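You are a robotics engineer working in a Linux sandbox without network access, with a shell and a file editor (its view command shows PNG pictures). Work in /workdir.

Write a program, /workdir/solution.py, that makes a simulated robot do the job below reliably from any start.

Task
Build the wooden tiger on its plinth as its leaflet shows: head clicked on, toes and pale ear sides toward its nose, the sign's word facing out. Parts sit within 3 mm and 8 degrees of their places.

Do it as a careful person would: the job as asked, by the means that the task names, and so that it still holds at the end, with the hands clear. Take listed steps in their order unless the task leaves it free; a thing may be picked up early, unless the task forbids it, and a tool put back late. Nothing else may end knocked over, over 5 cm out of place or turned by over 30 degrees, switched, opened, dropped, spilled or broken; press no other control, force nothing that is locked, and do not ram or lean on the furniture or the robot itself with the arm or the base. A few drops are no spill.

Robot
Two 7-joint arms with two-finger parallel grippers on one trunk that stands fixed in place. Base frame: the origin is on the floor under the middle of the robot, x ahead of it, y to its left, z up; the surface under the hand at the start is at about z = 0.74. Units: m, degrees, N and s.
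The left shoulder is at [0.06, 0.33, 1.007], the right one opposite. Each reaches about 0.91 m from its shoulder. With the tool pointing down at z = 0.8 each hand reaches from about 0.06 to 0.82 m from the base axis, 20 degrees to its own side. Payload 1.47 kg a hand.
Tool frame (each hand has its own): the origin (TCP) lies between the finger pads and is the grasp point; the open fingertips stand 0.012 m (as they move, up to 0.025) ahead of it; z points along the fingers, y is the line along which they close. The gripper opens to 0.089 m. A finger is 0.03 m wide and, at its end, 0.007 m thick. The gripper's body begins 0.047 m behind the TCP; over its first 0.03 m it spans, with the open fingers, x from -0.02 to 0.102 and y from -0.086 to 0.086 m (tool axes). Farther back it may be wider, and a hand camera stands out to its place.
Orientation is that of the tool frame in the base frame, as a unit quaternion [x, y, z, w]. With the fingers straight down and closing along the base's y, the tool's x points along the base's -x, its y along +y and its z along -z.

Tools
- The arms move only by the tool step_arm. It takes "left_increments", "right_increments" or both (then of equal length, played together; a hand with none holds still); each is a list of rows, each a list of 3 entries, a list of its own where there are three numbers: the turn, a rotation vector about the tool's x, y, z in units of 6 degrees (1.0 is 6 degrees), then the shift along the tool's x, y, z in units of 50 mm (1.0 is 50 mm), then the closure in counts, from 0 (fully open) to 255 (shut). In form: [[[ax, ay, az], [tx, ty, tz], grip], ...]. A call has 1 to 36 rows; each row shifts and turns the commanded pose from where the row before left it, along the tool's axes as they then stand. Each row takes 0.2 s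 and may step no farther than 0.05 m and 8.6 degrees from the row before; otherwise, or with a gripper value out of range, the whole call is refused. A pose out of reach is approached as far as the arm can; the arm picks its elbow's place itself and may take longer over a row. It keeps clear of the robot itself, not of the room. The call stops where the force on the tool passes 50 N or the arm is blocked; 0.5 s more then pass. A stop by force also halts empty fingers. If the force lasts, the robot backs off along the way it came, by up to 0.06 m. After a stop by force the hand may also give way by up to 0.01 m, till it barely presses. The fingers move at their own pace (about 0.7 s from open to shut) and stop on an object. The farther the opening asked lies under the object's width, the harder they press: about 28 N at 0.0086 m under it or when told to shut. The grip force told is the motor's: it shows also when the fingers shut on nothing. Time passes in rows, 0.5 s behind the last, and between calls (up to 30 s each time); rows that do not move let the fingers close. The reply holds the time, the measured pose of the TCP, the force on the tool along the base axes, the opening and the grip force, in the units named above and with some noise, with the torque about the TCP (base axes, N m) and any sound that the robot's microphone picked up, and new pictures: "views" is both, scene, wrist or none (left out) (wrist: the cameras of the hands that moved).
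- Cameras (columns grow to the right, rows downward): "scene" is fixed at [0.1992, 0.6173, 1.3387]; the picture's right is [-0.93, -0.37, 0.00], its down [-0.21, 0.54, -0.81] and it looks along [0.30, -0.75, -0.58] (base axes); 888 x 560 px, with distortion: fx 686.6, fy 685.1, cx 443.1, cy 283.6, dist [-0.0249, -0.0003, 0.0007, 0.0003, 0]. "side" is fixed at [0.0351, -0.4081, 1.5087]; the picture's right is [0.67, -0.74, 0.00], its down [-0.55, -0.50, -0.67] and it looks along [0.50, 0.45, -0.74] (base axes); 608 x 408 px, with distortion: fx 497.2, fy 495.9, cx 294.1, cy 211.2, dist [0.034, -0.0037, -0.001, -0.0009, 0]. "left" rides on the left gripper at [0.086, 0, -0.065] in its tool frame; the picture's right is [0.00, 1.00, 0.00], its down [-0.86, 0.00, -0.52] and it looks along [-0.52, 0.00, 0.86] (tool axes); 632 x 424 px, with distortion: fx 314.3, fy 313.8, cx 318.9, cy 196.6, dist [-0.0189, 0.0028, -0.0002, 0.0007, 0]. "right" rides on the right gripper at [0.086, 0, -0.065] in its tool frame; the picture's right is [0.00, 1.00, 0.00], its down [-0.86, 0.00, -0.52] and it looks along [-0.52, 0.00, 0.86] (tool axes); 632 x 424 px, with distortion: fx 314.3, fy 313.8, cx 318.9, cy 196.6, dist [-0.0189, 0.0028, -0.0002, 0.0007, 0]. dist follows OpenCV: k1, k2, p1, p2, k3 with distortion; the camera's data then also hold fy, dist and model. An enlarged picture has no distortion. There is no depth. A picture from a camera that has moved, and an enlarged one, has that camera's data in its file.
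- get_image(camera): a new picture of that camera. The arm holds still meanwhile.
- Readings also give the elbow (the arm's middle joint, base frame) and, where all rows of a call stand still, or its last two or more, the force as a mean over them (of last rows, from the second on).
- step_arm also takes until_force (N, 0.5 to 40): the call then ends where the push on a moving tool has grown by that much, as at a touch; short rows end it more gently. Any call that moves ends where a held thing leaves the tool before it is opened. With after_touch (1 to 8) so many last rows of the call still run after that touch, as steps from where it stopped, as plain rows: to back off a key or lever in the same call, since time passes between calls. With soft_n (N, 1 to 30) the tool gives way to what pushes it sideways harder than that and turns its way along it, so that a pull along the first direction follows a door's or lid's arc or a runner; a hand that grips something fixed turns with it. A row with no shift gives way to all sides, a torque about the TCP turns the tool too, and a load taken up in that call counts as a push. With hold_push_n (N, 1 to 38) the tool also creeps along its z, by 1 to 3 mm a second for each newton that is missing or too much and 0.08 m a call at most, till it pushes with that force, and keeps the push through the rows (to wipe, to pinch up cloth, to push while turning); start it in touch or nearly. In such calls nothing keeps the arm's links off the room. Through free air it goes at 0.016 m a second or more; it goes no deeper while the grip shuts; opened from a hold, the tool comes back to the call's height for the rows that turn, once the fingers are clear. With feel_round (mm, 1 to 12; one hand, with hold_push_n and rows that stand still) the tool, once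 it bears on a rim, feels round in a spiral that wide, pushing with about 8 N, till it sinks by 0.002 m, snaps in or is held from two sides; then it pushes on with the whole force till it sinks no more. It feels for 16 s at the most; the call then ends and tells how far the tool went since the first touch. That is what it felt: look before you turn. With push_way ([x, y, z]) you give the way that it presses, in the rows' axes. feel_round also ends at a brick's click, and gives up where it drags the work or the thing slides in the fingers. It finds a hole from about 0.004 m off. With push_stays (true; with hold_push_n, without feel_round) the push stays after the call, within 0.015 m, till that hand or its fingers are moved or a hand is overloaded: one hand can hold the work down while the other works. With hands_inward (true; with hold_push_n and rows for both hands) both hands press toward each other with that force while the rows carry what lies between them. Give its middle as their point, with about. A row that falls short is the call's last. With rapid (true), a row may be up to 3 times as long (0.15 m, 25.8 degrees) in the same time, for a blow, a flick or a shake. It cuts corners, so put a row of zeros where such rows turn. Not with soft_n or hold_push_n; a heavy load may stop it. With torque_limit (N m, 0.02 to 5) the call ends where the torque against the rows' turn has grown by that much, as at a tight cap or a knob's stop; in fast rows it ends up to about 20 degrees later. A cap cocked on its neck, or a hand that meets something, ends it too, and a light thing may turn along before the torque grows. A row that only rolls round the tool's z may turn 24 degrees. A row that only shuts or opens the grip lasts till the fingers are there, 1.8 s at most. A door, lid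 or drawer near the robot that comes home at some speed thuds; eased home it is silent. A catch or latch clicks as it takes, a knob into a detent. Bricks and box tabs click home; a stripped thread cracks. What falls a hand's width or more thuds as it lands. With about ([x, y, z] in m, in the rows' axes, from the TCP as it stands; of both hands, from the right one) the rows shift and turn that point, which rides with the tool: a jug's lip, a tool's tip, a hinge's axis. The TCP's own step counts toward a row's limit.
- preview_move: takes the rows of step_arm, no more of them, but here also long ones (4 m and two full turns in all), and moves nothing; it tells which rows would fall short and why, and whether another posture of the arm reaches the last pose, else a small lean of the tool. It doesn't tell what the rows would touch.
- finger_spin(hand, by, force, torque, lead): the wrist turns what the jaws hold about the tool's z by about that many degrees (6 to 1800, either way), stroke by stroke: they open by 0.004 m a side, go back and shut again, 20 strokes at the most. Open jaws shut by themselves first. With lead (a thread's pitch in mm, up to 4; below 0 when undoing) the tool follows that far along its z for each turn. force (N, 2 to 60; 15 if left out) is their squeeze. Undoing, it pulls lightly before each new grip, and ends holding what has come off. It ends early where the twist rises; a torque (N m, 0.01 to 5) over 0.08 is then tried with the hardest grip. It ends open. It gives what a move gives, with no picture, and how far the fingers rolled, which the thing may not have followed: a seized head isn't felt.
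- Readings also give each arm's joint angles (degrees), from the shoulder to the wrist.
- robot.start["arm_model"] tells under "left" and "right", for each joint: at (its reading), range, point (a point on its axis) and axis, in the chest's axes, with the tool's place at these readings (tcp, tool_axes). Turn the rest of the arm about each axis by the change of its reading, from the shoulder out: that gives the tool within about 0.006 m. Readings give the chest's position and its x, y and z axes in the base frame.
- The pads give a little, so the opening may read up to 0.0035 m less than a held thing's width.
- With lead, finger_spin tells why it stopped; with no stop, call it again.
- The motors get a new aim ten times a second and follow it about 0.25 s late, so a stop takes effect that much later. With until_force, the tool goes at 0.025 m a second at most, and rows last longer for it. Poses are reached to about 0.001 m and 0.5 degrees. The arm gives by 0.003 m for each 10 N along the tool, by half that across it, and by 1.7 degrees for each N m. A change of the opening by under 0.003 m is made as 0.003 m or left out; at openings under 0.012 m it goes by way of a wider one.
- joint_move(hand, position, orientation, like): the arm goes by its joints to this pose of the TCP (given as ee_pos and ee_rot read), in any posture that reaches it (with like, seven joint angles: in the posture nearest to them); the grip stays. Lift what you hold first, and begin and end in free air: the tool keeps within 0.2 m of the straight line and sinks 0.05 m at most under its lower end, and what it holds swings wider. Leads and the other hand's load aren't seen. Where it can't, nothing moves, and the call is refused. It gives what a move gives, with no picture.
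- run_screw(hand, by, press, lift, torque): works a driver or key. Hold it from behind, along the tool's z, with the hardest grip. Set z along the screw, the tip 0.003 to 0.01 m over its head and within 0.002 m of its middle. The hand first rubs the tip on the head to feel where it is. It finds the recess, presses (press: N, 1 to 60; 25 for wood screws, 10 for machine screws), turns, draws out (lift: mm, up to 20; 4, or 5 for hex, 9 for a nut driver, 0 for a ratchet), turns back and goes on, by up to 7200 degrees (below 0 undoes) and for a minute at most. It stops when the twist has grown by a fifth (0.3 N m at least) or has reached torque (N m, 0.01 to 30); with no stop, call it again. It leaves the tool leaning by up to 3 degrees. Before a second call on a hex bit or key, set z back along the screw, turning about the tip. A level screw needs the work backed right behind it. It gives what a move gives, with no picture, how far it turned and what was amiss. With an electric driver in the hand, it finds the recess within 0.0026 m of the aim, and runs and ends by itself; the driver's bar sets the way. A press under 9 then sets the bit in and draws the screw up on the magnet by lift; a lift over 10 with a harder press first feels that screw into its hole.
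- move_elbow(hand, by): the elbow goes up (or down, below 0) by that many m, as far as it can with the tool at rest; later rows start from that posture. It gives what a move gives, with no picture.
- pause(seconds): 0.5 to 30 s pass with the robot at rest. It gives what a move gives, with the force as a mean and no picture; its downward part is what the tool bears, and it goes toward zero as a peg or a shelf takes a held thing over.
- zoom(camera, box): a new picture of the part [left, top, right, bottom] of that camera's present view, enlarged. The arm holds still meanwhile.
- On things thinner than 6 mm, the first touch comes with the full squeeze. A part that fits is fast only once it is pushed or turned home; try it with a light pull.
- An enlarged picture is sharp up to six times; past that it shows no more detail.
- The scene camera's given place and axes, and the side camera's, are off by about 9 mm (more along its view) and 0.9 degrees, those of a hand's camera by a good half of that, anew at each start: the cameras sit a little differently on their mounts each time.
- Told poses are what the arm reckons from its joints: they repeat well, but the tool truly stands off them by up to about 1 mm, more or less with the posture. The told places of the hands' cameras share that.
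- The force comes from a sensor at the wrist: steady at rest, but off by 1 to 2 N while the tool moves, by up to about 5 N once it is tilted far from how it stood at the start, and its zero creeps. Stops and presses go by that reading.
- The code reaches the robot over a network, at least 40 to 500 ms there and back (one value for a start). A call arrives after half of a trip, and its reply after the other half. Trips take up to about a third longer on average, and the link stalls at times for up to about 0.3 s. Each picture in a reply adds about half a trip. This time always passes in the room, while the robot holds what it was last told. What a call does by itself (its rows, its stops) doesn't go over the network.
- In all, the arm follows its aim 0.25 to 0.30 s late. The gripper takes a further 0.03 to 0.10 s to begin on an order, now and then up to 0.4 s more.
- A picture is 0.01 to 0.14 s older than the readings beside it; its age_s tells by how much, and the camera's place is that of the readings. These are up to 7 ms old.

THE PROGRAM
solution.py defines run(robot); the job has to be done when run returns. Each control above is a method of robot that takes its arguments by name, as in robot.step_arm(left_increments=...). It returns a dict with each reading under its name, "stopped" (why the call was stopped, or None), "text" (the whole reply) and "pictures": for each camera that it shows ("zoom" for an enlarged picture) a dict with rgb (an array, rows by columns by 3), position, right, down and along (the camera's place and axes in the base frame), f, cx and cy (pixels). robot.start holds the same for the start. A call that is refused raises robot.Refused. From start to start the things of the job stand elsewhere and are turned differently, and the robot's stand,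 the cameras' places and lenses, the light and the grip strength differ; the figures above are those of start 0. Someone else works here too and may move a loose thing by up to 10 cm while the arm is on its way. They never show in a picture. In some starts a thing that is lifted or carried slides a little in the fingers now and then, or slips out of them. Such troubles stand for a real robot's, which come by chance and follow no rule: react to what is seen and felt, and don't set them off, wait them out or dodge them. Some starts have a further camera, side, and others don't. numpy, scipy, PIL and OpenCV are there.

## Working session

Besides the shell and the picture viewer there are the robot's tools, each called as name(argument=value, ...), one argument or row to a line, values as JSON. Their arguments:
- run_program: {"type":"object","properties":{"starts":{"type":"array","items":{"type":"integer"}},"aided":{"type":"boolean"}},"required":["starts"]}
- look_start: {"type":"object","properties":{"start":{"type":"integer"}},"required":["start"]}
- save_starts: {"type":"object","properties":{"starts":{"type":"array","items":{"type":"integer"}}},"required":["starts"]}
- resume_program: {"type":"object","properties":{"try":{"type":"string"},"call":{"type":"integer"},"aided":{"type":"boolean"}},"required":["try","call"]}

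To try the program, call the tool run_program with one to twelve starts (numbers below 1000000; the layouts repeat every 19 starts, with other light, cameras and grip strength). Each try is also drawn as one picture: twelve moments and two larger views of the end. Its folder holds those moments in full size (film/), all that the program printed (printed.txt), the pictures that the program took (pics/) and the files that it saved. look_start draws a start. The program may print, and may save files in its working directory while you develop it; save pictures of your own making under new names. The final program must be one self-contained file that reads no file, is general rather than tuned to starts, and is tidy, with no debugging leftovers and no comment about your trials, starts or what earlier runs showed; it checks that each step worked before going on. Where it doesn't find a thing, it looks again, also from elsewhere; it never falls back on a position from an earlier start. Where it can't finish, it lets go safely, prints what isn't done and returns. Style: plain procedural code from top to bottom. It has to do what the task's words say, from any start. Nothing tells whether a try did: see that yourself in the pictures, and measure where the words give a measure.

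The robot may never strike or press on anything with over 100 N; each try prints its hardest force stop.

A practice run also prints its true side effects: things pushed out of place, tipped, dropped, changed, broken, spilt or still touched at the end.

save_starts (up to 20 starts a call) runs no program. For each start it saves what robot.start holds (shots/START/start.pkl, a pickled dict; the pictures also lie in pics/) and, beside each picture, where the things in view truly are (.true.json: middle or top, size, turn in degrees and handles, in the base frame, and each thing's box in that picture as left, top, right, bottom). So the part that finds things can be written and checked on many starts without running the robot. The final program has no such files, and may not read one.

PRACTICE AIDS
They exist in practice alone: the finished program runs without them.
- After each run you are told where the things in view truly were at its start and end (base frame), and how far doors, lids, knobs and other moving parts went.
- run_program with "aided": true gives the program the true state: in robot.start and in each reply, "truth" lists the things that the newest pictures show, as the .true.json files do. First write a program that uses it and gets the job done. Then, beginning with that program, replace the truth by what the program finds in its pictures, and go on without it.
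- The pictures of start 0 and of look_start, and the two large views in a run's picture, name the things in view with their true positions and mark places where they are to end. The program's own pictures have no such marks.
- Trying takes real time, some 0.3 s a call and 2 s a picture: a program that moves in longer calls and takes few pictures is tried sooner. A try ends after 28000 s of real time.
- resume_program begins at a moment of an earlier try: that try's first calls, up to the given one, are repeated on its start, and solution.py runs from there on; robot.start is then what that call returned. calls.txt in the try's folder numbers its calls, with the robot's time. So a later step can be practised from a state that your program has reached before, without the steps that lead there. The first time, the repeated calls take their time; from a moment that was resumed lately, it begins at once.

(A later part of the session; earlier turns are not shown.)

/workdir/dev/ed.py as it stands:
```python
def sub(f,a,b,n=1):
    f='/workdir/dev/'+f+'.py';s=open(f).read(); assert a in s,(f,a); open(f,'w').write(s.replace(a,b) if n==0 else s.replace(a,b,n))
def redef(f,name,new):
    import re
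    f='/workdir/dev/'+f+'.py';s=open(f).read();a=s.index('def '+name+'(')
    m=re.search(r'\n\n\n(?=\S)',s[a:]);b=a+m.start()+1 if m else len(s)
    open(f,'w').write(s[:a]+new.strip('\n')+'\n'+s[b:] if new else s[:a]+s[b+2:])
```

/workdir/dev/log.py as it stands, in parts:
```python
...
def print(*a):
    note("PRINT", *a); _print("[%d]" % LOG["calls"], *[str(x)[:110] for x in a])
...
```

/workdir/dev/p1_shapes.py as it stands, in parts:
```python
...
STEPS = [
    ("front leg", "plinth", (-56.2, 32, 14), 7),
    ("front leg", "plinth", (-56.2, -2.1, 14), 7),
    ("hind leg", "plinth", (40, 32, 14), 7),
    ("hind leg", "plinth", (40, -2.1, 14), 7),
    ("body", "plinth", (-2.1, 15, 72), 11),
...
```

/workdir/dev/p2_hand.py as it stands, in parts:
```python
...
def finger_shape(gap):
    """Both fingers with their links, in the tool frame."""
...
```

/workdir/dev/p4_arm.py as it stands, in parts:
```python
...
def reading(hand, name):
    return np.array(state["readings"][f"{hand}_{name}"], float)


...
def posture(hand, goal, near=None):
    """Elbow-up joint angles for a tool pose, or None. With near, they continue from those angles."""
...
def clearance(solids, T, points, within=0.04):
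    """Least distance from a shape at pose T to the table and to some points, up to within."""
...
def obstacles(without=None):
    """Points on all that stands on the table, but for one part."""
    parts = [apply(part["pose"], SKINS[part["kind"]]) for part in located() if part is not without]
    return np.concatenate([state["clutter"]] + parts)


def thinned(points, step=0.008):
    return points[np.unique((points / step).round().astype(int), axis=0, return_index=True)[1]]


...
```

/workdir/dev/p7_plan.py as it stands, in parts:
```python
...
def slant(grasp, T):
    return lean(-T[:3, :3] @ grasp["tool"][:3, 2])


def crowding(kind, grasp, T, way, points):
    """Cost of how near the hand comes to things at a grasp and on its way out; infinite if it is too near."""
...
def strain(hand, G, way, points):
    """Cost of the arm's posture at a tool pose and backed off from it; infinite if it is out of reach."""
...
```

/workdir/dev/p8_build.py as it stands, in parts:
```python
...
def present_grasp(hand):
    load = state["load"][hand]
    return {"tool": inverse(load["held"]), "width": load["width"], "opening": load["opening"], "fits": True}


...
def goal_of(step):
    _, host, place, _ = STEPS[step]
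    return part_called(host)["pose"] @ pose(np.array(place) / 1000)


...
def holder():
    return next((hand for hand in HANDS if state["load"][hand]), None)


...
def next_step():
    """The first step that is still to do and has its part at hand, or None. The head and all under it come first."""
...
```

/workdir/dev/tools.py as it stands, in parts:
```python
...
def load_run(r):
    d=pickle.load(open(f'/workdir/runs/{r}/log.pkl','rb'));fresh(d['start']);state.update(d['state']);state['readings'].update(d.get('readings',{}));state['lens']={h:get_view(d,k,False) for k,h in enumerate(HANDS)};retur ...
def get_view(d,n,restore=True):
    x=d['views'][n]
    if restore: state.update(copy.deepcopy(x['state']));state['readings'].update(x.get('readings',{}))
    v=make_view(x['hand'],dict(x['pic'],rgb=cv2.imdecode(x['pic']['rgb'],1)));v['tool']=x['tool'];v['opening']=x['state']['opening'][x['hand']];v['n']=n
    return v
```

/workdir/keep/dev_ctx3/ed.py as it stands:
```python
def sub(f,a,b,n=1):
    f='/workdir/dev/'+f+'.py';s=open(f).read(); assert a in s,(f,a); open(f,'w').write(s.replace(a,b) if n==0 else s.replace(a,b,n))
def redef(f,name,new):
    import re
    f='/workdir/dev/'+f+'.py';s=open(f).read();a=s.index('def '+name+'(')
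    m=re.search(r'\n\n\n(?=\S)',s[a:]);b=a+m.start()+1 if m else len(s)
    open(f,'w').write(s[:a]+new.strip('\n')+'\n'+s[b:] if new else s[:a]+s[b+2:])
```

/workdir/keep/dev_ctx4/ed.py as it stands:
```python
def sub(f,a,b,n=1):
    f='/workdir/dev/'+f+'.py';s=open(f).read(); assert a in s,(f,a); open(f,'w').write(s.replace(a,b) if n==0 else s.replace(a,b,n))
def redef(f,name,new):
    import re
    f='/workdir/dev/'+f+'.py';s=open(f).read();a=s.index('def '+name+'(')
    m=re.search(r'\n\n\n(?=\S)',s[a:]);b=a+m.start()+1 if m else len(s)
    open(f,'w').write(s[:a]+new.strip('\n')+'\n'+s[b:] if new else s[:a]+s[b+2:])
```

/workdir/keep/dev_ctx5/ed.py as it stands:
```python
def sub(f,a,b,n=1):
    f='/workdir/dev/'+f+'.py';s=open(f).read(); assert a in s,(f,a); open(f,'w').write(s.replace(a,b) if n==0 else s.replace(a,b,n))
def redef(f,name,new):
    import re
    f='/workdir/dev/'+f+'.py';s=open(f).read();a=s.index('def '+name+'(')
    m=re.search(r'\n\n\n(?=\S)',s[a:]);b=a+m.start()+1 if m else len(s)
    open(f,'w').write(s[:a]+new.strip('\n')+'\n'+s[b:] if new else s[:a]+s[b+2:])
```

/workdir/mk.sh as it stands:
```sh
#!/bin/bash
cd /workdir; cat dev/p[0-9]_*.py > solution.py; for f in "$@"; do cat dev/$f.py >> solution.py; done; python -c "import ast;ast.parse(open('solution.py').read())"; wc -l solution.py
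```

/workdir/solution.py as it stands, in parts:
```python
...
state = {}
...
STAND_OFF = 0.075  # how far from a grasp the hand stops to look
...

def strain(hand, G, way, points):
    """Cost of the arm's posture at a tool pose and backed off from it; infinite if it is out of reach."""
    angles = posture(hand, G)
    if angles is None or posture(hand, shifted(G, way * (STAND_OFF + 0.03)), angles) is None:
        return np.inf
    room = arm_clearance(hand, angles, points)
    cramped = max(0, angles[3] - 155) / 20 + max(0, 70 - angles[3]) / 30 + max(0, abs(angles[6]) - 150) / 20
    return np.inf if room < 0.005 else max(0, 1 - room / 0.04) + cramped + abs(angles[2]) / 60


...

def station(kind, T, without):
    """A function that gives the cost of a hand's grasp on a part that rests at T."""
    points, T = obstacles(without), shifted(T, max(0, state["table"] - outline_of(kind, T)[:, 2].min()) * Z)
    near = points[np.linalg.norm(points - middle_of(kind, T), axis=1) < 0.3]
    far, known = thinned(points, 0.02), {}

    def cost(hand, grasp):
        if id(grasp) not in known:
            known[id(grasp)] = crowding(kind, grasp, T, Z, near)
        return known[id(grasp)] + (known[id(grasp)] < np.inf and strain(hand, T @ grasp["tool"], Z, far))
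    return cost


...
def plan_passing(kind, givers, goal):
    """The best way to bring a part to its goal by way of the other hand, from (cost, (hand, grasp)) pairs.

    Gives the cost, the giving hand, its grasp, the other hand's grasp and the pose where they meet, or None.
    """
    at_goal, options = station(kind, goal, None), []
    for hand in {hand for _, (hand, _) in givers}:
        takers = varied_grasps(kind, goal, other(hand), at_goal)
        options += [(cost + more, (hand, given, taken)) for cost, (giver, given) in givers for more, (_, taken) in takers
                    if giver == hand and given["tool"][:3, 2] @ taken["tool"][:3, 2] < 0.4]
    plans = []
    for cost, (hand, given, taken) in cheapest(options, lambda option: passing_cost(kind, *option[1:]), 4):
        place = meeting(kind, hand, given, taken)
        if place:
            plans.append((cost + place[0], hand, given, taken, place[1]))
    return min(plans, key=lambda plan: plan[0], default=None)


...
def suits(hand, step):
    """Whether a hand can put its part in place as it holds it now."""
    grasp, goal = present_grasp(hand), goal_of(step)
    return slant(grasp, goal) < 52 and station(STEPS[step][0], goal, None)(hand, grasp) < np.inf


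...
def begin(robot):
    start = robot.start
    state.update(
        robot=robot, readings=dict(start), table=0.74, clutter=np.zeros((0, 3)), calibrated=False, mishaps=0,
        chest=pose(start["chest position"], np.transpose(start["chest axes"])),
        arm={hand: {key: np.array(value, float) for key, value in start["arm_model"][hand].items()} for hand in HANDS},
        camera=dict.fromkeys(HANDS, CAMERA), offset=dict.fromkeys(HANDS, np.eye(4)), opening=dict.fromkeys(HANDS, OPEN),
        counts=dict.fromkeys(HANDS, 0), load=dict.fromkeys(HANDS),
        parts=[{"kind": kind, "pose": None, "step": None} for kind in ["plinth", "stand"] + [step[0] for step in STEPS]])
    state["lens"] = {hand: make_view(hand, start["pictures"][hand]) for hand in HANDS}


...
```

run_program(
  starts=[32,34,19,20,21,22,23,25],
)

```text
start 32: the program ran to its end; ended at 710 s after 396 calls; force stops 0; side effects: none; picture: runs/020_start32/film.png
truly, at the start (base frame, m): tiger plinth middle [0.371, 0.107, 0.751], turned -45.0 degrees; front leg middle [0.537, 0.139, 0.774], turned -16.0 degrees; front leg middle [0.402, 0.28, 0.774], turned -40.0 degrees; hind leg middle [0.617, 0.236, 0.774], turned -120.0 degrees; hind leg middle [0.327, 0.41, 0.774], turned 77.0 degrees; tiger body middle [0.526, 0.312, 0.779], turned 83.0 degrees; neck ruff middle [0.33, -0.108, 0.747], turned -68.0 degrees; tiger ear middle [0.51, -0.091, 0.763], turned -114.0 degrees; tiger ear middle [0.49, -0.137, 0.763], turned -114.0 degrees; tiger tail middle [0.668, -0.215, 0.747], turned 157.0 degrees; name sign middle [0.44, -0.12, 0.761], turned -114.0 degrees; tiger head middle [0.571, 0.047, 0.763], turned 76.0 degrees; long rose stem middle [0.555, -0.288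, 0.832], turned -90.0 degrees; leaf sprig middle [0.435, -0.29, 0.795], turned -90.0 degrees; short rose stem middle [0.495, -0.29, 0.812], turned -90.0 degrees; leaf sprig middle [0.375, -0.29, 0.795], turned -90.0 degrees
truly, at the end (base frame, m): tiger plinth middle [0.371, 0.107, 0.751], turned -45.0 degrees; front leg middle [0.331, 0.145, 0.788], turned -45.0 degrees; front leg middle [0.355, 0.169, 0.788], turned -45.0 degrees; hind leg middle [0.423, 0.1, 0.788], turned -45.0 degrees; hind leg middle [0.399, 0.076, 0.788], turned -45.0 degrees; tiger body middle [0.382, 0.117, 0.851], turned -45.0 degrees; neck ruff middle [0.348, 0.152, 0.871], turned 147.0 degrees; tiger ear middle [0.362, 0.16, 0.931], turned -44.0 degrees; tiger ear middle [0.34, 0.137, 0.931], turned -44.0 degrees; tiger tail middle [0.428, 0.071, 0.896], turned -45.0 degrees; name sign middle [0.343, 0.079, 0.771], turned -44.0 degrees; tiger head middle [0.343, 0.156, 0.902], turned -45.0 degrees; moss block middle [0.335, -0.54, 0.758], turned -90.0 degrees; leaf sprig middle [0.435, -0.35, 0.795], turned -90.0 degrees; leaf sprig middle [0.375, -0.29, 0.795], turned -90.0 degrees; short rose stem middle [0.495, -0.35, 0.812], turned -90.0 degrees
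truly, parts that move: light switch rocker turns from -7 (shut) to 7 (open) degrees: 7 at the start, 7 to 7 on the way, 7 at the end
[396] The tiger is built.
built 11 calls 396 cpu 121 MB 356

start 34: the program ran to its end; ended at 822 s after 552 calls; force stops 0; side effects: none; picture: runs/020_start34/film.png
truly, at the start (base frame, m): tiger plinth middle [0.531, 0.064, 0.751], turned -40.0 degrees; front leg middle [0.362, 0.098, 0.774], turned 17.0 degrees; front leg middle [0.407, 0.324, 0.774], turned 77.0 degrees; hind leg middle [0.414, 0.232, 0.774], turned 153.0 degrees; hind leg middle [0.489, 0.33, 0.774], turned 28.0 degrees; tiger body middle [0.617, 0.28, 0.779], turned -111.0 degrees; neck ruff middle [0.459, -0.144, 0.747], turned -37.0 degrees; tiger ear middle [0.638, -0.096, 0.763], turned -95.0 degrees; tiger ear middle [0.633, -0.145, 0.763], turned -95.0 degrees; tiger tail middle [0.495, -0.239, 0.747], turned 16.0 degrees; name sign middle [0.58, -0.146, 0.761], turned -95.0 degrees; tiger head middle [0.372, -0.19, 0.763], turned 82.0 degrees; long rose stem middle [0.605, -0.338, 0.832], turned -90.0 degrees; long rose stem middle [0.606, -0.398, 0.832], turned -90.0 degrees; short rose stem middle [0.545, -0.34, 0.812], turned -90.0 degrees; leaf sprig middle [0.485, -0.34, 0.795], turned -90.0 degrees
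truly, at the end (base frame, m): tiger plinth middle [0.531, 0.064, 0.751], turned -40.0 degrees; front leg middle [0.509, 0.125, 0.788], turned -40.0 degrees; front leg middle [0.487, 0.098, 0.788], turned -40.0 degrees; hind leg middle [0.583, 0.063, 0.788], turned -40.0 degrees; hind leg middle [0.562, 0.036, 0.788], turned -39.0 degrees; tiger body middle [0.541, 0.076, 0.851], turned -40.0 degrees; neck ruff middle [0.505, 0.107, 0.871], turned 126.0 degrees; tiger ear middle [0.497, 0.092, 0.931], turned -38.0 degrees; tiger ear middle [0.517, 0.116, 0.931], turned -39.0 degrees; tiger tail middle [0.592, 0.034, 0.896], turned -40.0 degrees; name sign middle [0.506, 0.033, 0.771], turned -40.0 degrees; tiger head middle [0.498, 0.111, 0.902], turned -39.0 degrees; leaf sprig middle [0.425, -0.34, 0.795], turned -90.0 degrees; leaf sprig middle [0.485, -0.4, 0.795], turned -90.0 degrees; moss block middle [0.385, -0.59, 0.758], turned -90.0 degrees; leaf sprig middle [0.485, -0.34, 0.795], turned -90.0 degrees
truly, parts that move: light switch rocker turns from -7 (shut) to 7 (open) degrees: 7 at the start, 7 to 7 on the way, 7 at the end
[314] Taking stock, since the ear slipped out of the fingers.
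[552] The tiger is built.
built 11 calls 552 cpu 127 MB 371

start 19: the program ran to its end; ended at 778 s after 477 calls; force stops 0; side effects: none; picture: runs/020_start19/film.png
truly, at the start (base frame, m): tiger plinth middle [0.551, 0.07, 0.751], turned -178.0 degrees; front leg middle [0.665, -0.043, 0.774], turned -51.0 degrees; front leg middle [0.397, 0.057, 0.774], turned 2.0 degrees; hind leg middle [0.596, 0.196, 0.774], turned -33.0 degrees; hind leg middle [0.525, 0.191, 0.774], turned -106.0 degrees; tiger body middle [0.413, 0.214, 0.779], turned -14.0 degrees; neck ruff middle [0.578, -0.079, 0.747], turned -157.0 degrees; tiger ear middle [0.599, -0.173, 0.763], turned -75.0 degrees; tiger ear middle [0.612, -0.221, 0.763], turned -75.0 degrees; tiger tail middle [0.42, -0.274, 0.748], turned -44.0 degrees; name sign middle [0.562, -0.24, 0.761], turned -75.0 degrees; tiger head middle [0.442, -0.109, 0.763], turned 151.0 degrees; leaf sprig middle [0.425, -0.39, 0.795], turned -90.0 degrees; leaf sprig middle [0.485, -0.39, 0.795], turned -90.0 degrees; short rose stem middle [0.545, -0.39, 0.812], turned -90.0 degrees; long rose stem middle [0.606, -0.388, 0.832], turned -90.0 degrees
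truly, at the end (base frame, m): tiger plinth middle [0.552, 0.069, 0.751], turned -178.0 degrees; front leg middle [0.608, 0.074, 0.788], turned -178.0 degrees; front leg middle [0.609, 0.04, 0.788], turned -177.0 degrees; hind leg middle [0.512, 0.036, 0.788], turned -177.0 degrees; hind leg middle [0.511, 0.069, 0.788], turned -178.0 degrees; tiger body middle [0.554, 0.054, 0.851], turned -178.0 degrees; neck ruff middle [0.602, 0.056, 0.871], turned -167.0 degrees; tiger ear middle [0.597, 0.071, 0.931], turned -178.0 degrees; tiger ear middle [0.599, 0.04, 0.931], turned -178.0 degrees; tiger tail middle [0.489, 0.051, 0.896], turned -178.0 degrees; name sign middle [0.55, 0.11, 0.771], turned -178.0 degrees; tiger head middle [0.609, 0.056, 0.902], turned -177.0 degrees; leaf sprig middle [0.425, -0.39, 0.795], turned -90.0 degrees; leaf sprig middle [0.485, -0.45, 0.795], turned -90.0 degrees; leaf sprig middle [0.485, -0.39, 0.795], turned -90.0 degrees; moss block middle [0.385, -0.64, 0.758], turned -90.0 degrees
[169] Taking stock, since the body is not where it was.
[477] The tiger is built.
built 11 calls 477 cpu 156 MB 360

start 20: the program ran to its end; ended at 665 s after 409 calls; force stops 0; side effects: none; picture: runs/020_start20/film.png
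truly, at the start (base frame, m): tiger plinth middle [0.408, 0.161, 0.751], turned -91.0 degrees; front leg middle [0.544, 0.433, 0.774], turned -105.0 degrees; front leg middle [0.303, 0.246, 0.774], turned -134.0 degrees; hind leg middle [0.524, 0.156, 0.774], turned -159.0 degrees; hind leg middle [0.309, 0.347, 0.774], turned -139.0 degrees; tiger body middle [0.443, 0.358, 0.779], turned -126.0 degrees; neck ruff middle [0.545, 0.051, 0.747], turned 14.0 degrees; tiger ear middle [0.452, -0.02, 0.763], turned -87.0 degrees; tiger ear middle [0.455, -0.07, 0.763], turned -87.0 degrees; tiger tail middle [0.334, -0.117, 0.747], turned 174.0 degrees; name sign middle [0.403, -0.078, 0.761], turned -87.0 degrees; tiger head middle [0.255, 0.01, 0.763], turned 16.0 degrees; long rose stem middle [0.505, -0.239, 0.832], turned -90.0 degrees; short rose stem middle [0.445, -0.24, 0.812], turned -90.0 degrees; leaf sprig middle [0.385, -0.24, 0.795], turned -90.0 degrees; long rose stem middle [0.506, -0.299, 0.832], turned -90.0 degrees
truly, at the end (base frame, m): tiger plinth middle [0.408, 0.161, 0.751], turned -91.0 degrees; front leg middle [0.442, 0.216, 0.788], turned -91.0 degrees; front leg middle [0.407, 0.217, 0.788], turned -91.0 degrees; hind leg middle [0.441, 0.119, 0.788], turned -91.0 degrees; hind leg middle [0.406, 0.12, 0.788], turned -90.0 degrees; tiger body middle [0.425, 0.161, 0.851], turned -91.0 degrees; neck ruff middle [0.425, 0.209, 0.871], turned -178.0 degrees; tiger ear middle [0.441, 0.205, 0.931], turned -89.0 degrees; tiger ear middle [0.41, 0.205, 0.931], turned -90.0 degrees; tiger tail middle [0.424, 0.097, 0.896], turned -91.0 degrees; name sign middle [0.369, 0.162, 0.771], turned -91.0 degrees; tiger head middle [0.425, 0.216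, 0.902], turned -91.0 degrees; moss block middle [0.285, -0.49, 0.758], turned -90.0 degrees; leaf sprig middle [0.385, -0.3, 0.795], turned -90.0 degrees; long planter middle [0.41, -0.49, 0.771], turned -90.0 degrees; short rose stem middle [0.445, -0.3, 0.812], turned -90.0 degrees
[408] The tiger is built.
built 11 calls 408 cpu 113 MB 358

start 21: the program ran to its end; ended at 679 s after 416 calls; force stops 0; side effects: none; picture: runs/020_start21/film.png
truly, at the start (base frame, m): tiger plinth middle [0.555, 0.077, 0.751], turned 173.0 degrees; front leg middle [0.359, 0.111, 0.774], turned -32.0 degrees; front leg middle [0.372, 0.227, 0.774], turned 92.0 degrees; hind leg middle [0.499, 0.245, 0.774], turned 177.0 degrees; hind leg middle [0.491, 0.321, 0.774], turned 53.0 degrees; tiger body middle [0.602, 0.288, 0.779], turned -117.0 degrees; neck ruff middle [0.699, -0.224, 0.747], turned -154.0 degrees; tiger ear middle [0.59, -0.1, 0.763], turned -90.0 degrees; tiger ear middle [0.59, -0.15, 0.763], turned -90.0 degrees; tiger tail middle [0.644, -0.054, 0.748], turned 129.0 degrees; name sign middle [0.537, -0.155, 0.761], turned -90.0 degrees; tiger head middle [0.445, -0.066, 0.763], turned 58.0 degrees; leaf sprig middle [0.425, -0.34, 0.795], turned -90.0 degrees; leaf sprig middle [0.485, -0.34, 0.795], turned -90.0 degrees; short rose stem middle [0.545, -0.34, 0.812], turned -90.0 degrees; long rose stem middle [0.605, -0.338, 0.832], turned -90.0 degrees
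truly, at the end (base frame, m): tiger plinth middle [0.555, 0.077, 0.751], turned 173.0 degrees; front leg middle [0.607, 0.038, 0.788], turned 173.0 degrees; front leg middle [0.611, 0.071, 0.788], turned 173.0 degrees; hind leg middle [0.515, 0.083, 0.788], turned 173.0 degrees; hind leg middle [0.511, 0.049, 0.788], turned 173.0 degrees; tiger body middle [0.554, 0.061, 0.851], turned 173.0 degrees; neck ruff middle [0.601, 0.055, 0.871], turned -173.0 degrees; tiger ear middle [0.597, 0.04, 0.931], turned 174.0 degrees; tiger ear middle [0.6, 0.071, 0.931], turned 174.0 degrees; tiger tail middle [0.488, 0.069, 0.896], turned 173.0 degrees; name sign middle [0.56, 0.116, 0.771], turned 173.0 degrees; tiger head middle [0.609, 0.054, 0.902], turned 174.0 degrees; leaf sprig middle [0.425, -0.34, 0.795], turned -90.0 degrees; leaf sprig middle [0.485, -0.4, 0.795], turned -90.0 degrees; moss block middle [0.385, -0.59, 0.758], turned -90.0 degrees; leaf sprig middle [0.485, -0.34, 0.795], turned -90.0 degrees
truly, parts that move: light switch rocker turns from -7 (shut) to 7 (open) degrees: 7 at the start, 7 to 7 on the way, 7 at the end
[416] The tiger is built.
built 11 calls 416 cpu 101 MB 356

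start 22: the program ran to its end; ended at 683 s after 391 calls; force stops 0; side effects: none; picture: runs/020_start22/film.png
truly, at the start (base frame, m): tiger plinth middle [0.389, 0.003, 0.751], turned -87.0 degrees; front leg middle [0.349, 0.153, 0.774], turned -153.0 degrees; front leg middle [0.426, 0.198, 0.774], turned 143.0 degrees; hind leg middle [0.286, 0.025, 0.774], turned -172.0 degrees; hind leg middle [0.435, 0.268, 0.774], turned 23.0 degrees; tiger body middle [0.561, 0.168, 0.779], turned 80.0 degrees; neck ruff middle [0.545, -0.063, 0.747], turned 138.0 degrees; tiger ear middle [0.516, -0.166, 0.763], turned -73.0 degrees; tiger ear middle [0.53, -0.214, 0.763], turned -73.0 degrees; tiger tail middle [0.527, 0.04, 0.747], turned -50.0 degrees; name sign middle [0.481, -0.234, 0.761], turned -73.0 degrees; tiger head middle [0.318, -0.258, 0.763], turned -73.0 degrees; parts stand middle [0.508, -0.226, 0.748], turned -73.0 degrees; long rose stem middle [0.506, -0.388, 0.832], turned -90.0 degrees; short rose stem middle [0.445, -0.39, 0.812], turned -90.0 degrees; leaf sprig middle [0.385, -0.39, 0.795], turned -90.0 degrees
truly, at the end (base frame, m): tiger plinth middle [0.389, 0.003, 0.751], turned -87.0 degrees; front leg middle [0.386, 0.059, 0.788], turned -87.0 degrees; front leg middle [0.419, 0.061, 0.788], turned -87.0 degrees; hind leg middle [0.39, -0.037, 0.788], turned -87.0 degrees; hind leg middle [0.424, -0.036, 0.788], turned -87.0 degrees; tiger body middle [0.406, 0.005, 0.851], turned -88.0 degrees; neck ruff middle [0.403, 0.053, 0.871], turned -175.0 degrees; tiger ear middle [0.389, 0.048, 0.931], turned -85.0 degrees; tiger ear middle [0.419, 0.05, 0.931], turned -86.0 degrees; tiger tail middle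 [0.408, -0.061, 0.896], turned -88.0 degrees; name sign middle [0.35, 0.001, 0.771], turned -88.0 degrees; tiger head middle [0.403, 0.06, 0.902], turned -87.0 degrees; leaf sprig middle [0.325, -0.39, 0.795], turned -90.0 degrees; leaf sprig middle [0.385, -0.45, 0.795], turned -90.0 degrees; leaf sprig middle [0.385, -0.39, 0.795], turned -90.0 degrees; short rose stem middle [0.445, -0.45, 0.812], turned -90.0 degrees
[391] The tiger is built.
built 11 calls 391 cpu 98 MB 357

start 23: the program ran to its end; ended at 694 s after 446 calls; force stops 0; side effects: none; picture: runs/020_start23/film.png
truly, at the start (base frame, m): tiger plinth middle [0.422, 0.103, 0.751], turned 92.0 degrees; front leg middle [0.345, 0.344, 0.774], turned 59.0 degrees; front leg middle [0.249, 0.344, 0.774], turned 158.0 degrees; hind leg middle [0.283, 0.265, 0.774], turned 169.0 degrees; hind leg middle [0.469, 0.28, 0.774], turned 141.0 degrees; tiger body middle [0.607, 0.292, 0.779], turned 127.0 degrees; neck ruff middle [0.272, -0.169, 0.747], turned -140.0 degrees; tiger ear middle [0.501, -0.06, 0.763], turned -88.0 degrees; tiger ear middle [0.503, -0.11, 0.763], turned -88.0 degrees; tiger tail middle [0.36, -0.053, 0.747], turned -95.0 degrees; name sign middle [0.45, -0.117, 0.761], turned -88.0 degrees; tiger head middle [0.277, 0.167, 0.763], turned -141.0 degrees; parts stand middle [0.478, -0.116, 0.748], turned -88.0 degrees; long rose stem middle [0.505, -0.338, 0.832], turned -90.0 degrees; short rose stem middle [0.445, -0.34, 0.812], turned -90.0 degrees; leaf sprig middle [0.385, -0.34, 0.795], turned -90.0 degrees
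truly, at the end (base frame, m): tiger plinth middle [0.422, 0.103, 0.751], turned 92.0 degrees; front leg middle [0.392, 0.047, 0.788], turned 92.0 degrees; front leg middle [0.426, 0.048, 0.788], turned 92.0 degrees; hind leg middle [0.423, 0.145, 0.788], turned 92.0 degrees; hind leg middle [0.388, 0.143, 0.788], turned 92.0 degrees; tiger body middle [0.407, 0.103, 0.851], turned 93.0 degrees; neck ruff middle [0.409, 0.056, 0.871], turned -138.0 degrees; tiger ear middle [0.424, 0.06, 0.931], turned 93.0 degrees; tiger ear middle [0.393, 0.059, 0.931], turned 94.0 degrees; tiger tail middle [0.404, 0.169, 0.896], turned 93.0 degrees; name sign middle [0.462, 0.105, 0.771], turned 92.0 degrees; tiger head middle [0.409, 0.048, 0.902], turned 92.0 degrees; leaf sprig middle [0.385, -0.4, 0.795], turned -90.0 degrees; leaf sprig middle [0.325, -0.34, 0.795], turned -90.0 degrees; short rose stem middle [0.445, -0.4, 0.812], turned -90.0 degrees; leaf sprig middle [0.385, -0.34, 0.795], turned -90.0 degrees
truly, parts that move: light switch rocker turns from -7 (shut) to 7 (open) degrees: 7 at the start, 7 to 7 on the way, 7 at the end
[446] The tiger is built.
built 11 calls 446 cpu 118 MB 356

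start 25: the program ran to its end; ended at 690 s after 448 calls; force stops 0; side effects: none; picture: runs/020_start25/film.png
truly, at the start (base frame, m): tiger plinth middle [0.488, 0.037, 0.751], turned 0.0 degrees; front leg middle [0.276, 0.328, 0.774], turned 129.0 degrees; front leg middle [0.405, 0.335, 0.774], turned 162.0 degrees; hind leg middle [0.461, 0.211, 0.774], turned -39.0 degrees; hind leg middle [0.284, 0.262, 0.774], turned 14.0 degrees; tiger body middle [0.579, 0.337, 0.779], turned -170.0 degrees; neck ruff middle [0.33, 0.118, 0.747], turned -30.0 degrees; tiger ear middle [0.525, -0.123, 0.763], turned -77.0 degrees; tiger ear middle [0.536, -0.172, 0.763], turned -77.0 degrees; tiger tail middle [0.34, -0.009, 0.748], turned -151.0 degrees; name sign middle [0.486, -0.189, 0.761], turned -77.0 degrees; tiger head middle [0.346, -0.228, 0.763], turned 146.0 degrees; long rose stem middle [0.505, -0.339, 0.832], turned -90.0 degrees; parts stand middle [0.513, -0.182, 0.748], turned -77.0 degrees; short rose stem middle [0.445, -0.34, 0.812], turned -90.0 degrees; leaf sprig middle [0.385, -0.34, 0.795], turned -90.0 degrees
truly, at the end (base frame, m): tiger plinth middle [0.488, 0.037, 0.751], turned 0.0 degrees; front leg middle [0.433, 0.035, 0.788], turned 0.0 degrees; front leg middle [0.433, 0.069, 0.788], turned 0.0 degrees; hind leg middle [0.53, 0.069, 0.788], turned 0.0 degrees; hind leg middle [0.53, 0.034, 0.788], turned 0.0 degrees; tiger body middle [0.489, 0.052, 0.851], turned 0.0 degrees; neck ruff middle [0.442, 0.052, 0.871], turned -140.0 degrees; tiger ear middle [0.445, 0.037, 0.931], turned -1.0 degrees; tiger ear middle [0.446, 0.068, 0.931], turned 0.0 degrees; tiger tail middle [0.555, 0.052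, 0.896], turned -1.0 degrees; name sign middle [0.487, -0.002, 0.771], turned 0.0 degrees; tiger head middle [0.434, 0.053, 0.902], turned -1.0 degrees; leaf sprig middle [0.385, -0.4, 0.795], turned -90.0 degrees; leaf sprig middle [0.325, -0.34, 0.795], turned -90.0 degrees; short rose stem middle [0.445, -0.4, 0.812], turned -90.0 degrees; leaf sprig middle [0.385, -0.34, 0.795], turned -90.0 degrees
[448] The tiger is built.
built 11 calls 448 cpu 120 MB 357
```

```bash
cd /workdir; ls runs/020_start19; for s in 19 34; do grep -v "^\S* \S*     [lr] " runs/020_start$s/log.txt | grep -B2 -A34 "PRINT Taking" | grep -v "confirm\|low way" | cut -c1-150; done
```

```text
calls.txt
film
film.png
log.pkl
log.txt
pics
printed.txt
solution.py
[164 266s] take left body (-0 0 44) slant 0 cost 0.0
[167 271s]   measure body [52] (10.8 -16.2 -0.3)(-0.2 -0.7 0.1) 0.29 1041 x19
[169 274s] PRINT Taking stock, since the body is not where it was.
[219 369s] search (492 183 764) r 70 [74, 75] True ['body 0.91', 'body 0.90'] [('body', '(491 182 777)', '(-0.00 -0.00 1.00)')]
[219 369s]   plan body 0.5 cpu 0
[221 398s] take left body (-0 0 49) slant 0 cost 0.2
[224 401s]   measure body [76] (1.4 -1.4 2.6)(-0.2 -0.4 -0.0) 0.90 1056 
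[227 406s]   measure body [76, 77] (0.1 -0.2 0.6)(-0.1 -0.1 -0.1) 0.90 1310 
[228 408s]   gap 56.0 of 56.0
[234 419s]   in hand [78] (-0.2 -0.0 0.4)(0.2 -0.3 0.1) 0.87
[235 419s]   measure plinth [79] (0.4 -2.4 2.7)(-0.0 0.2 0.1) 0.89 1594 
[239 424s]   in hand [80] (-0.0 0.0 0.0)(-0.0 0.0 -0.1) 0.87
[240 424s]   measure plinth [81, 79] (-0.0 0.0 0.1)(0.0 -0.0 -0.1) 0.85 1595 
[240 424s] push body home (553.9 54.5 860.3)
[250 439s]   pushed body (-1.2 -0.3 1.0)(0.1 -0.0 -0.0)
[253 442s]   measure body [82] (-1.4 -1.0 0.8)(-0.0 -0.1 -0.0) 0.90 1040 
[253 442s] MOUNTED 4 body (1.5 0.9 0.8)(0.0 0.1 -0.0)
[253 442s]   plan ruff 0.8 cpu 1
[253 442s] take left ruff (-0 0 26) slant 0 cost 0.4
[257 450s]   measure ruff [83] (-0.0 -2.6 -0.8)(-0.1 -0.5 -0.7) 0.97 627 
[260 455s]   measure ruff [83, 84] (-0.3 -0.2 -0.9)(-0.3 0.3 0.2) 0.96 718 
[261 457s]   gap 48.0 of 48.8
[311 451s]   measure ear [78, 79] (0.3 -0.0 0.5)(-0.1 0.1 0.1) 0.87 268 
[312 452s]   gap 8.2 of 7.8
[314 455s] PRINT Taking stock, since the ear slipped out of the fingers.
[350 516s] identify ear [94] 5 (638 -144 763) yaw 116 0.10 169 rival ear 0.12 252 rejected
[356 531s] search (649 414 761) r 70 [95, 96] False ['ear 0.64', 'ear 0.42'] []
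[362 548s] search (616 -128 771) r 33 [97, 98] True ['ear 0.90', 'ear 0.84'] [('ear', '(617 -128 773)', '(-0.00 0.01 1.00)')]
[362 548s]   plan ear 0.3 cpu 0
[362 548s]   plan ear 0.2 cpu 0
[362 548s] take right ear (0 0 39) slant 1 cost 0.0
[365 560s]   measure ear [99] (-0.6 0.1 0.2)(-0.1 -0.1 1.1) 0.98 294 
[368 564s]   measure ear [99, 100] (-0.0 0.0 -0.1)(-0.0 -0.1 0.2) 0.94 325 
[370 565s]   gap 8.2 of 7.8
[375 574s]   in hand [101] (-0.4 0.1 -0.1)(0.7 1.7 1.1) 0.97
[376 574s]   measure head [102] (-0.4 -0.9 -0.7)(-0.1 0.1 -0.1) 0.99 633 
[379 576s]   in hand [103] (-0.1 0.0 0.1)(-0.0 0.9 -0.1) 0.94
[380 576s]   in hand [104] (-0.1 0.0 0.0)(0.0 -0.3 -0.1) 0.93
[380 576s] PASS right
[380 576s]   passed False
[380 576s] SET ASIDE right
[383 581s]   in hand [105] (0.1 0.0 -0.1)(-0.1 -0.4 -0.0) 0.95
[388 589s]   measure ear [106] (0.7 -0.3 0.5)(-0.0 -0.8 1.2) 0.98 296 
[388 589s]   plan ear 0.3 cpu 0
[388 589s]   plan ear 0.2 cpu 0
[388 589s] take right ear (0 0 39) slant 1 cost 0.0
[391 591s]   measure ear [107] (-0.0 0.0 0.5)(0.0 0.3 -0.1) 0.98 292 
[394 595s]   measure ear [107, 108] (-0.2 -0.1 -0.5)(-0.0 -0.1 -0.1) 0.98 325 
[395 596s]   gap 8.2 of 7.8
[400 604s]   in hand [109] (-0.4 0.1 0.2)(1.0 1.6 0.8) 0.96
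```

```bash
cd /workdir; cat > dev/taps.py <<'EOF'
import sys,re,collections
for r in sys.argv[1:]:
    o=[];n=0;kind=None
    for l in open(f'/workdir/runs/{r}/log.txt'):
        m=re.search(r'\] push (.*) home',l)
        if m: kind=m.group(1);n=0
        elif kind and "'until_f': 4" in l: n+=1
        elif kind and ' pushed ' in l:
            z=float(re.search(r'\((\S+) (\S+) (\S+)\)',l).group(3));o.append('%s%d%s'%(kind[:2],n,'!' if z>3.5 and kind!='head' or z>11 else ''));kind=None
        elif 'SET ASIDE' in l: o.append('ASIDE')
        elif 'PASS' in l: o.append('P')
        elif 'PRINT Taking' in l: o.append('<M>')
        elif 'DEPTH' in l: o.append('d')
    print(r[4:],' '.join(o))
EOF
python dev/taps.py $(cd runs; ls -d 019* 020*)
```

```text
start27 fr1 fr3 hi1 hi1 bo1 ru1 he1 ea1 ea2 P ta5 si5
start29 fr1 fr1 hi2 hi1 bo2 ru1 he1 ea1 ea1 P ta1 si1
start31 fr1 fr1 hi2 hi2 bo2 ru1 he1 ea1 ea1 P ta3 <M> si2
start32 <M> <M> <M> <M> <M> ASIDE <M> <M> <M> <M>
start33 fr1 fr1 hi1 hi1 bo1 ru1 he1 ea1 ea1 P ta1 si7! si1 <M>
start34 <M> <M> <M> <M> <M> fr1 fr7! fr1 hi1 hi1 bo7! bo2 <M> <M> ru1 he1 P ASIDE P ASIDE P ASIDE P ASIDE ea1 <M> P ASIDE ea7 <M>
start35 fr1 fr1 hi1 hi1 <M> bo1 P ASIDE ru3 he1 <M> ea1 ea1 P ta3 d si8
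start37 fr1 fr1 hi3 hi1 bo7! bo2 ru1 he1 ea1 ea2 P ta1 <M> si7
start19 fr1 fr1 hi1 hi1 <M> bo2 ru1 he1 P ASIDE ea1 ea1 P ta1 si1
start20 fr1 fr2 hi1 hi1 bo1 ru1 he1 ea1 ea1 P ta3 si3
start21 fr1 fr1 hi1 hi7 bo1 ru1 he1 ea1 ea1 P ta2 si1
start22 fr1 fr1 hi1 hi3 bo2 ru1 he1 ea1 ea1 P ta1 si2
start23 fr1 fr1 hi1 hi1 bo7! bo2 ru1 he1 ea1 ea1 P ta1 si3
start25 fr1 fr1 hi1 hi1 bo2 ru1 he1 ea1 ea5 P ta3 si8
start32 fr3 fr1 hi1 hi1 bo2 ru1 he1 ea1 ea2 P ta1 si1
start34 fr7! fr7 fr1 hi1 hi1 bo1 ru1 he1 <M> P ASIDE ea1 ea1 P ta1 si7
```

```bash
cd /workdir; export OMP_NUM_THREADS=1 OPENBLAS_NUM_THREADS=1; cat > dev/t_suit.py <<'EOF'
exec(open('/workdir/dev/env.py').read())
import re
for r in sys.argv[1:]:
    d=load_run(r);L=open(f'/workdir/runs/{r}/log.txt').read().split('\n')
    for i,l in enumerate(L):
        if 'passed False' in l:
            n=int(re.search(r'in hand \[(\d+)\]',[x for x in L[:i] if 'in hand' in x][-1]).group(1))
            get_view(d,n);h=holder();step=next_step();g=present_grasp(h);goal=goal_of(step);kind=STEPS[step][0]
            pts=obstacles();G=goal@g['tool'];a=posture(h,G)
            print(r,n,kind,h,'slant %.0f'%slant(g,goal),'crowd',crowding(kind,g,goal,Z,pts),'fingers %.1f'%(1e3*clearance(finger_shape(g['width']),G,pts,.01)),'strain',strain(h,G,Z,thinned(pts,.02)),None if a is None else a.round(), 'now',reading(h,'joint angles').round(),np.round(g['tool'][:3,3]*1e3,1))
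EOF
python dev/t_suit.py 020_start34 020_start19 019_start34 019_start35
```

```text
020_start34 104 ear right slant 3 crowd 0.13273457161023294 fingers 4.2 strain inf [45. 39. -0. 63. -1. 80. -7.] now [43. 38.  3. 62. -2. 82. -6.] [-0.5  1.9 39.4]
020_start19 100 ear right slant 0 crowd 0.0 fingers 9.2 strain inf [ 35.  39.  -0.  64.  -0.  77. 122.] now [ 11.  28.   0. 107.  -0.  44.  -4.] [-0.  -0.7 44. ]
019_start34 233 ear right slant 3 crowd 0.0 fingers 9.2 strain inf [45. 38. -0. 63. -3. 80. -4.] now [43. 25.  2. 77. -2. 77. -6.] [-0.7  2.5 44.7]
019_start34 241 ear right slant 2 crowd 0.0 fingers 7.0 strain inf [45. 38. -0. 64. -2. 80. -5.] now [44. 37.  1. 62. -2. 82. -5.] [-0.5  2.  42.3]
019_start34 249 ear right slant 1 crowd 0.00634666296665819 fingers 4.9 strain inf [44. 37.  0. 65.  0. 79. -6.] now [43. 37.  2. 62. -1. 82. -6.] [-0.3  1.4 39.9]
019_start34 255 ear right slant 2 crowd 0.00020693576745756245 fingers 5.3 strain inf [45. 38. -0. 64. -2. 79. -5.] now [44. 25. -0. 78.  0. 77. -7.] [-0.6  1.9 40.6]
019_start34 287 ear right slant 3 crowd inf fingers 0.0 strain 0.00012203759713968242 [45. 31. -0. 74. -2. 78. -4.] now [44. 30.  1. 72. -2. 80. -4.] [-0.5  2.6 45.1]
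019_start35 87 ruff left slant 0 crowd inf fingers 0.4 strain 0.026666311831155955 [  30.    4.    0.  127.    0.   49. -151.] now [  31.   11.    3.  103.   -0.   66. -147.] [-0.1 -0.  22.2]
```

```bash
cd /workdir; ls runs/020_start19/film; grep "take \|MOUNTED" runs/020_start19/log.txt | head -10 | cut -c1-80; grep -l "not where it was" runs/01[2-7]*/log.txt | while read f; do echo $f; grep -B3 "not where it was" $f | grep "measure\|PRINT" | cut -c1-120 | head -4; done
```

```text
00_0s.png
01_26s.png
02_56s.png
03_104s.png
04_140s.png
05_179s.png
06_224s.png
07_280s.png
08_353s.png
09_516s.png
10_640s.png
11_778s.png
[51 117s] take left front leg (6 0 64) slant 0 cost 0.0
[79 152s] MOUNTED 0 front leg (-0.9 0.7 0.2)(-0.2 -0.2 0.3)
[81 156s] take right front leg (6 0 64) slant 0 cost 0.0
[107 195s] MOUNTED 1 front leg (0.3 -0.1 0.5)(-0.1 0.2 0.8)
[109 203s] take left hind leg (6 0 61) slant 0 cost 0.0
[137 235s] MOUNTED 2 hind leg (-0.3 0.2 0.0)(-0.0 0.2 0.1)
[137 235s] take left hind leg (6 0 61) slant 0 cost 0.0
[164 266s] MOUNTED 3 hind leg (0.0 1.0 -0.2)(-0.2 0.3 -0.3)
[164 266s] take left body (-0 0 44) slant 0 cost 0.0
[221 398s] take left body (-0 0 49) slant 0 cost 0.2
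runs/012_start1/log.txt
[528 762s] PRINT Taking stock, since the sign is not where it was.
runs/012_start10/log.txt
[158 290s] PRINT Taking stock, since the front leg is not where it was.
[211 368s] PRINT Taking stock, since the front leg is not where it was.
[824 1339s] PRINT Taking stock, since the sign is not where it was.
runs/012_start2/log.txt
[340 514s] PRINT Taking stock, since the sign is not where it was.
runs/012_start3/log.txt
[214 329s] PRINT Taking stock, since the body is not where it was.
[651 984s] PRINT Taking stock, since the sign is not where it was.
runs/012_start6/log.txt
[261 450s] PRINT Taking stock, since the ear is not where it was.
[513 858s] PRINT Taking stock, since the sign is not where it was.
runs/017_start9/log.txt
[166 252s]   measure body [52] (4.5 5.3 0.0)(-0.0 0.0 -9.2) 0.08 1041 x19
[168 256s] PRINT Taking stock, since the body is not where it was.
```

View /workdir/runs/020_start19/film.png

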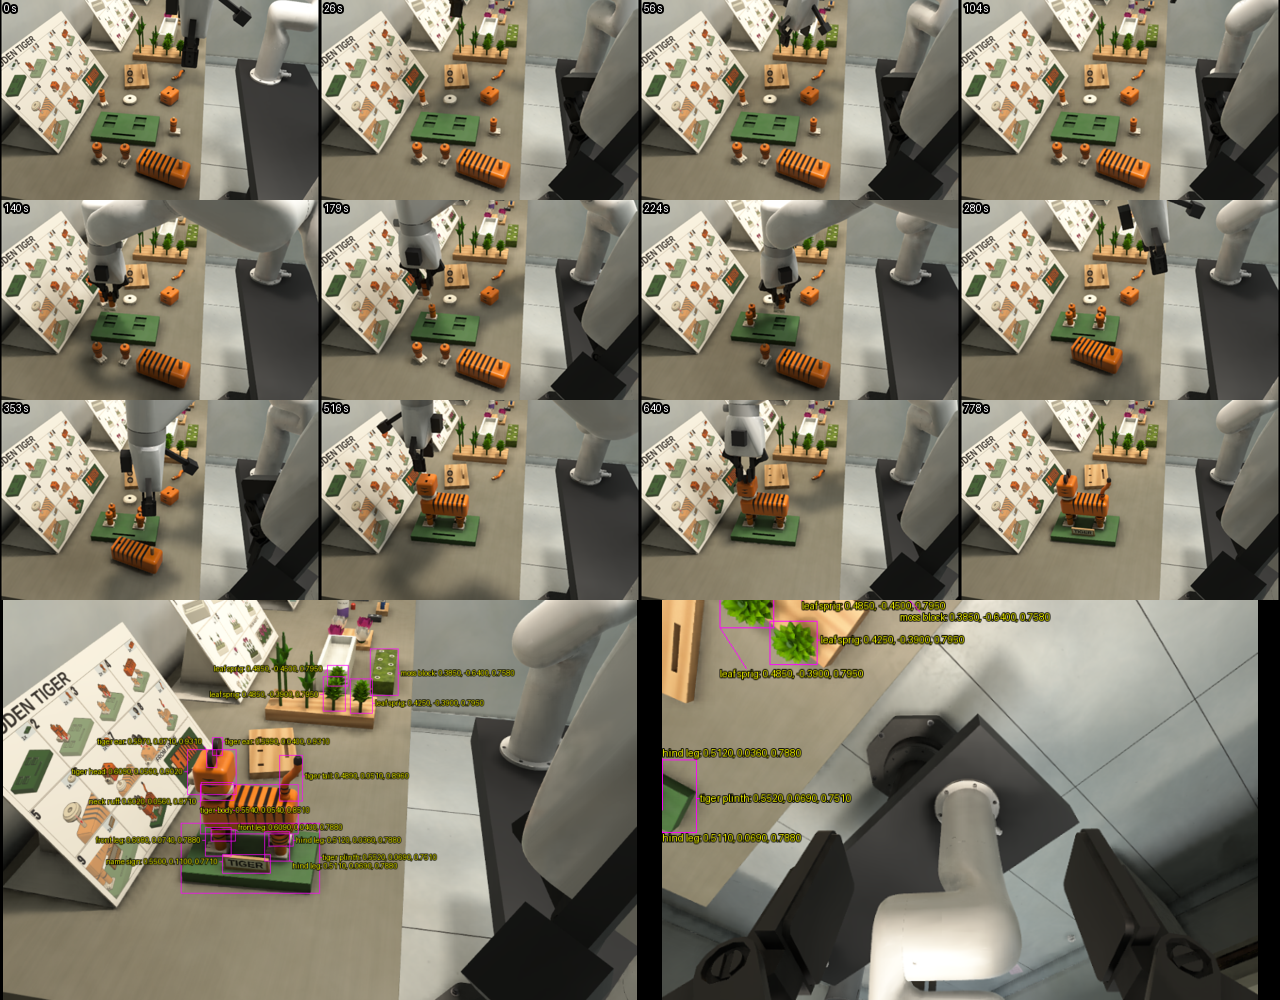

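```bash
cd /workdir/dev; export OMP_NUM_THREADS=1 OPENBLAS_NUM_THREADS=1; PYTHONPATH=. python - <<'EOF'
from ed import *
sub('p7_plan','''def strain(hand, G, way, points):
    """Cost of the arm's posture at a tool pose and backed off from it; infinite if it is out of reach."""''','''def strain(hand, G, way, points, spare=0.03):
    """Cost of the arm's posture at a tool pose; infinite unless it can back off from there with reach to spare."""''')
sub('p7_plan','way * (STAND_OFF + 0.03)','way * (STAND_OFF + spare)')
sub('p7_plan','def station(kind, T, without):','def station(kind, T, without=None, spare=0.03):')
sub('p7_plan','strain(hand, T @ grasp["tool"], Z, far))','strain(hand, T @ grasp["tool"], Z, far, spare))')
sub('p7_plan','station(kind, goal, None)','station(kind, goal)')
sub('p8_build','station(STEPS[step][0], goal, None)','station(STEPS[step][0], goal, spare=0.005)')
sub('p8_build','''    start = robot.start
''','''    start = robot.start
    state.clear()
''')
EOF
cd ..; ./mk.sh; awk 'length>120{print FILENAME":"FNR": "$0}' dev/p[0-9]_*.py; python - <<'EOF'
import ast,collections
src=open('/workdir/solution.py').read();t=ast.parse(src)
uses=collections.Counter(n.id for n in ast.walk(t) if isinstance(n,ast.Name) and isinstance(n.ctx,ast.Load))
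top=[n.name for n in t.body if isinstance(n,(ast.FunctionDef,ast.ClassDef))]+[x.id for n in t.body if isinstance(n,ast.Assign) for tg in n.targets for x in ast.walk(tg) if isinstance(x,ast.Name)]+[a.asname or a.name for n in t.body if isinstance(n,(ast.Import,ast.ImportFrom)) for a in n.names]
print('unused',[n for n in top if not uses[n]]);print('dups',[n for n,c in collections.Counter(top).items() if c>1])
for f in t.body:
    if isinstance(f,ast.FunctionDef):
        L={n.id for n in ast.walk(f) if isinstance(n,ast.Name) and isinstance(n.ctx,ast.Load)}
        S={n.id for n in ast.walk(f) if isinstance(n,ast.Name) and isinstance(n.ctx,ast.Store)}|{a.arg for a in f.args.args+f.args.posonlyargs}
        if S-L-{'_'}: print(f.name,'unused',S-L-{'_'})
        if S&set(top): print(f.name,'shadows',S&set(top))
EOF
```

```text
2210 solution.py
dev/p2_hand.py:25:     pad = np.r_[grid((-15.5, 15.5), (half, half + 7), (tip - 42, tip - 2)), grid((-13.5, 13.5), (half, half + 7), [tip])]
dev/p5_look.py:15:         maps = cv2.initUndistortRectifyMap(lens, np.array(picture["dist"]), None, square, rgb.shape[1::-1], cv2.CV_32FC1)
dev/p6_find.py:35:         masks = {"orange": warmth > 0.3, "green": warmth < -0.14, "wood": (warmth > 0.09) & (warmth < 0.3) & (light > -0.5),
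dev/p6_find.py:39:         view["masks"] = dict(masks, free=free, plain=bare, coloured=ndimage.binary_dilation(np.maximum(red, green) - blue > 0.22, iterations=5),
dev/p6_find.py:172:     state["bare"] = points.reshape(*shape, 3)[:, :, 0][ndimage.binary_erosion(ndimage.binary_fill_holes(table), iterations=6)]
dev/p6_find.py:176:     taken = (coloured >= np.maximum(0.8 * count, 2)) & (clear == 0) & ~ndimage.binary_dilation(leaflets, iterations=2)[:, :, None]
dev/p6_search.py:19:         found.append((R, (places[:, :2] @ (1, 1j) * SIGHT / places[:, 2])[some], (normals @ (1, 1j))[some], len(places)))
dev/p6_search.py:41:         spread = cv2.dilate((strength * aligned).astype(np.float32), cv2.getStructuringElement(cv2.MORPH_ELLIPSE, (9, 9)))
dev/p6_search.py:49:     frame = pose(centre, Rotation.align_vectors([centre - origin, camera_of(view)[:3, 0]], [Z, X], [np.inf, 1])[0].as_matrix())
dev/p6_search.py:120:         guesses = guess_poses(kind, first, np.r_[centre[:2], max(centre[2], state["table"] + size_of(kind) / 5)], radius)
dev/p7_plan.py:145:     level = np.c_[-Z, -outward(giver) * Y, np.cross(Z, outward(giver) * Y)] @ np.c_[along, across, np.cross(along, across)].T
dev/p7_plan.py:175:         options += [(cost + more, (hand, given, taken)) for cost, (giver, given) in givers for more, (_, taken) in takers
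dev/p7_plan.py:216:     options = [(costs[k] + (slant(grasp, rest) / 25) ** 1.5 + 4 * (rest is as_held), pose(spots[k], about(Z, yaw)) @ rest)
dev/p8_build.py:150:     """Whether a part is in its place, allowing for the error of a single look. A head that is not clicked on stands proud."""
dev/p8_build.py:427:         parts=[{"kind": kind, "pose": None, "step": None} for kind in ["plinth", "stand"] + [step[0] for step in STEPS]])
unused []
dups []
tail_shape shadows {'slant'}
finger_shape shadows {'swing'}
outline_samples shadows {'outward', 'run'}
edge_strength shadows {'outward'}
edge_offsets shadows {'outward'}
carry shadows {'run'}
view_merit shadows {'blocked'}
first_good shadows {'fits'}
best_twin shadows {'fits'}
rest_poses shadows {'rests'}
set_pose shadows {'built'}
best_fit shadows {'fits'}
guess_poses shadows {'fits'}
best_free_fit shadows {'fits'}
sighting_place shadows {'spot'}
next_step shadows {'loose'}
```

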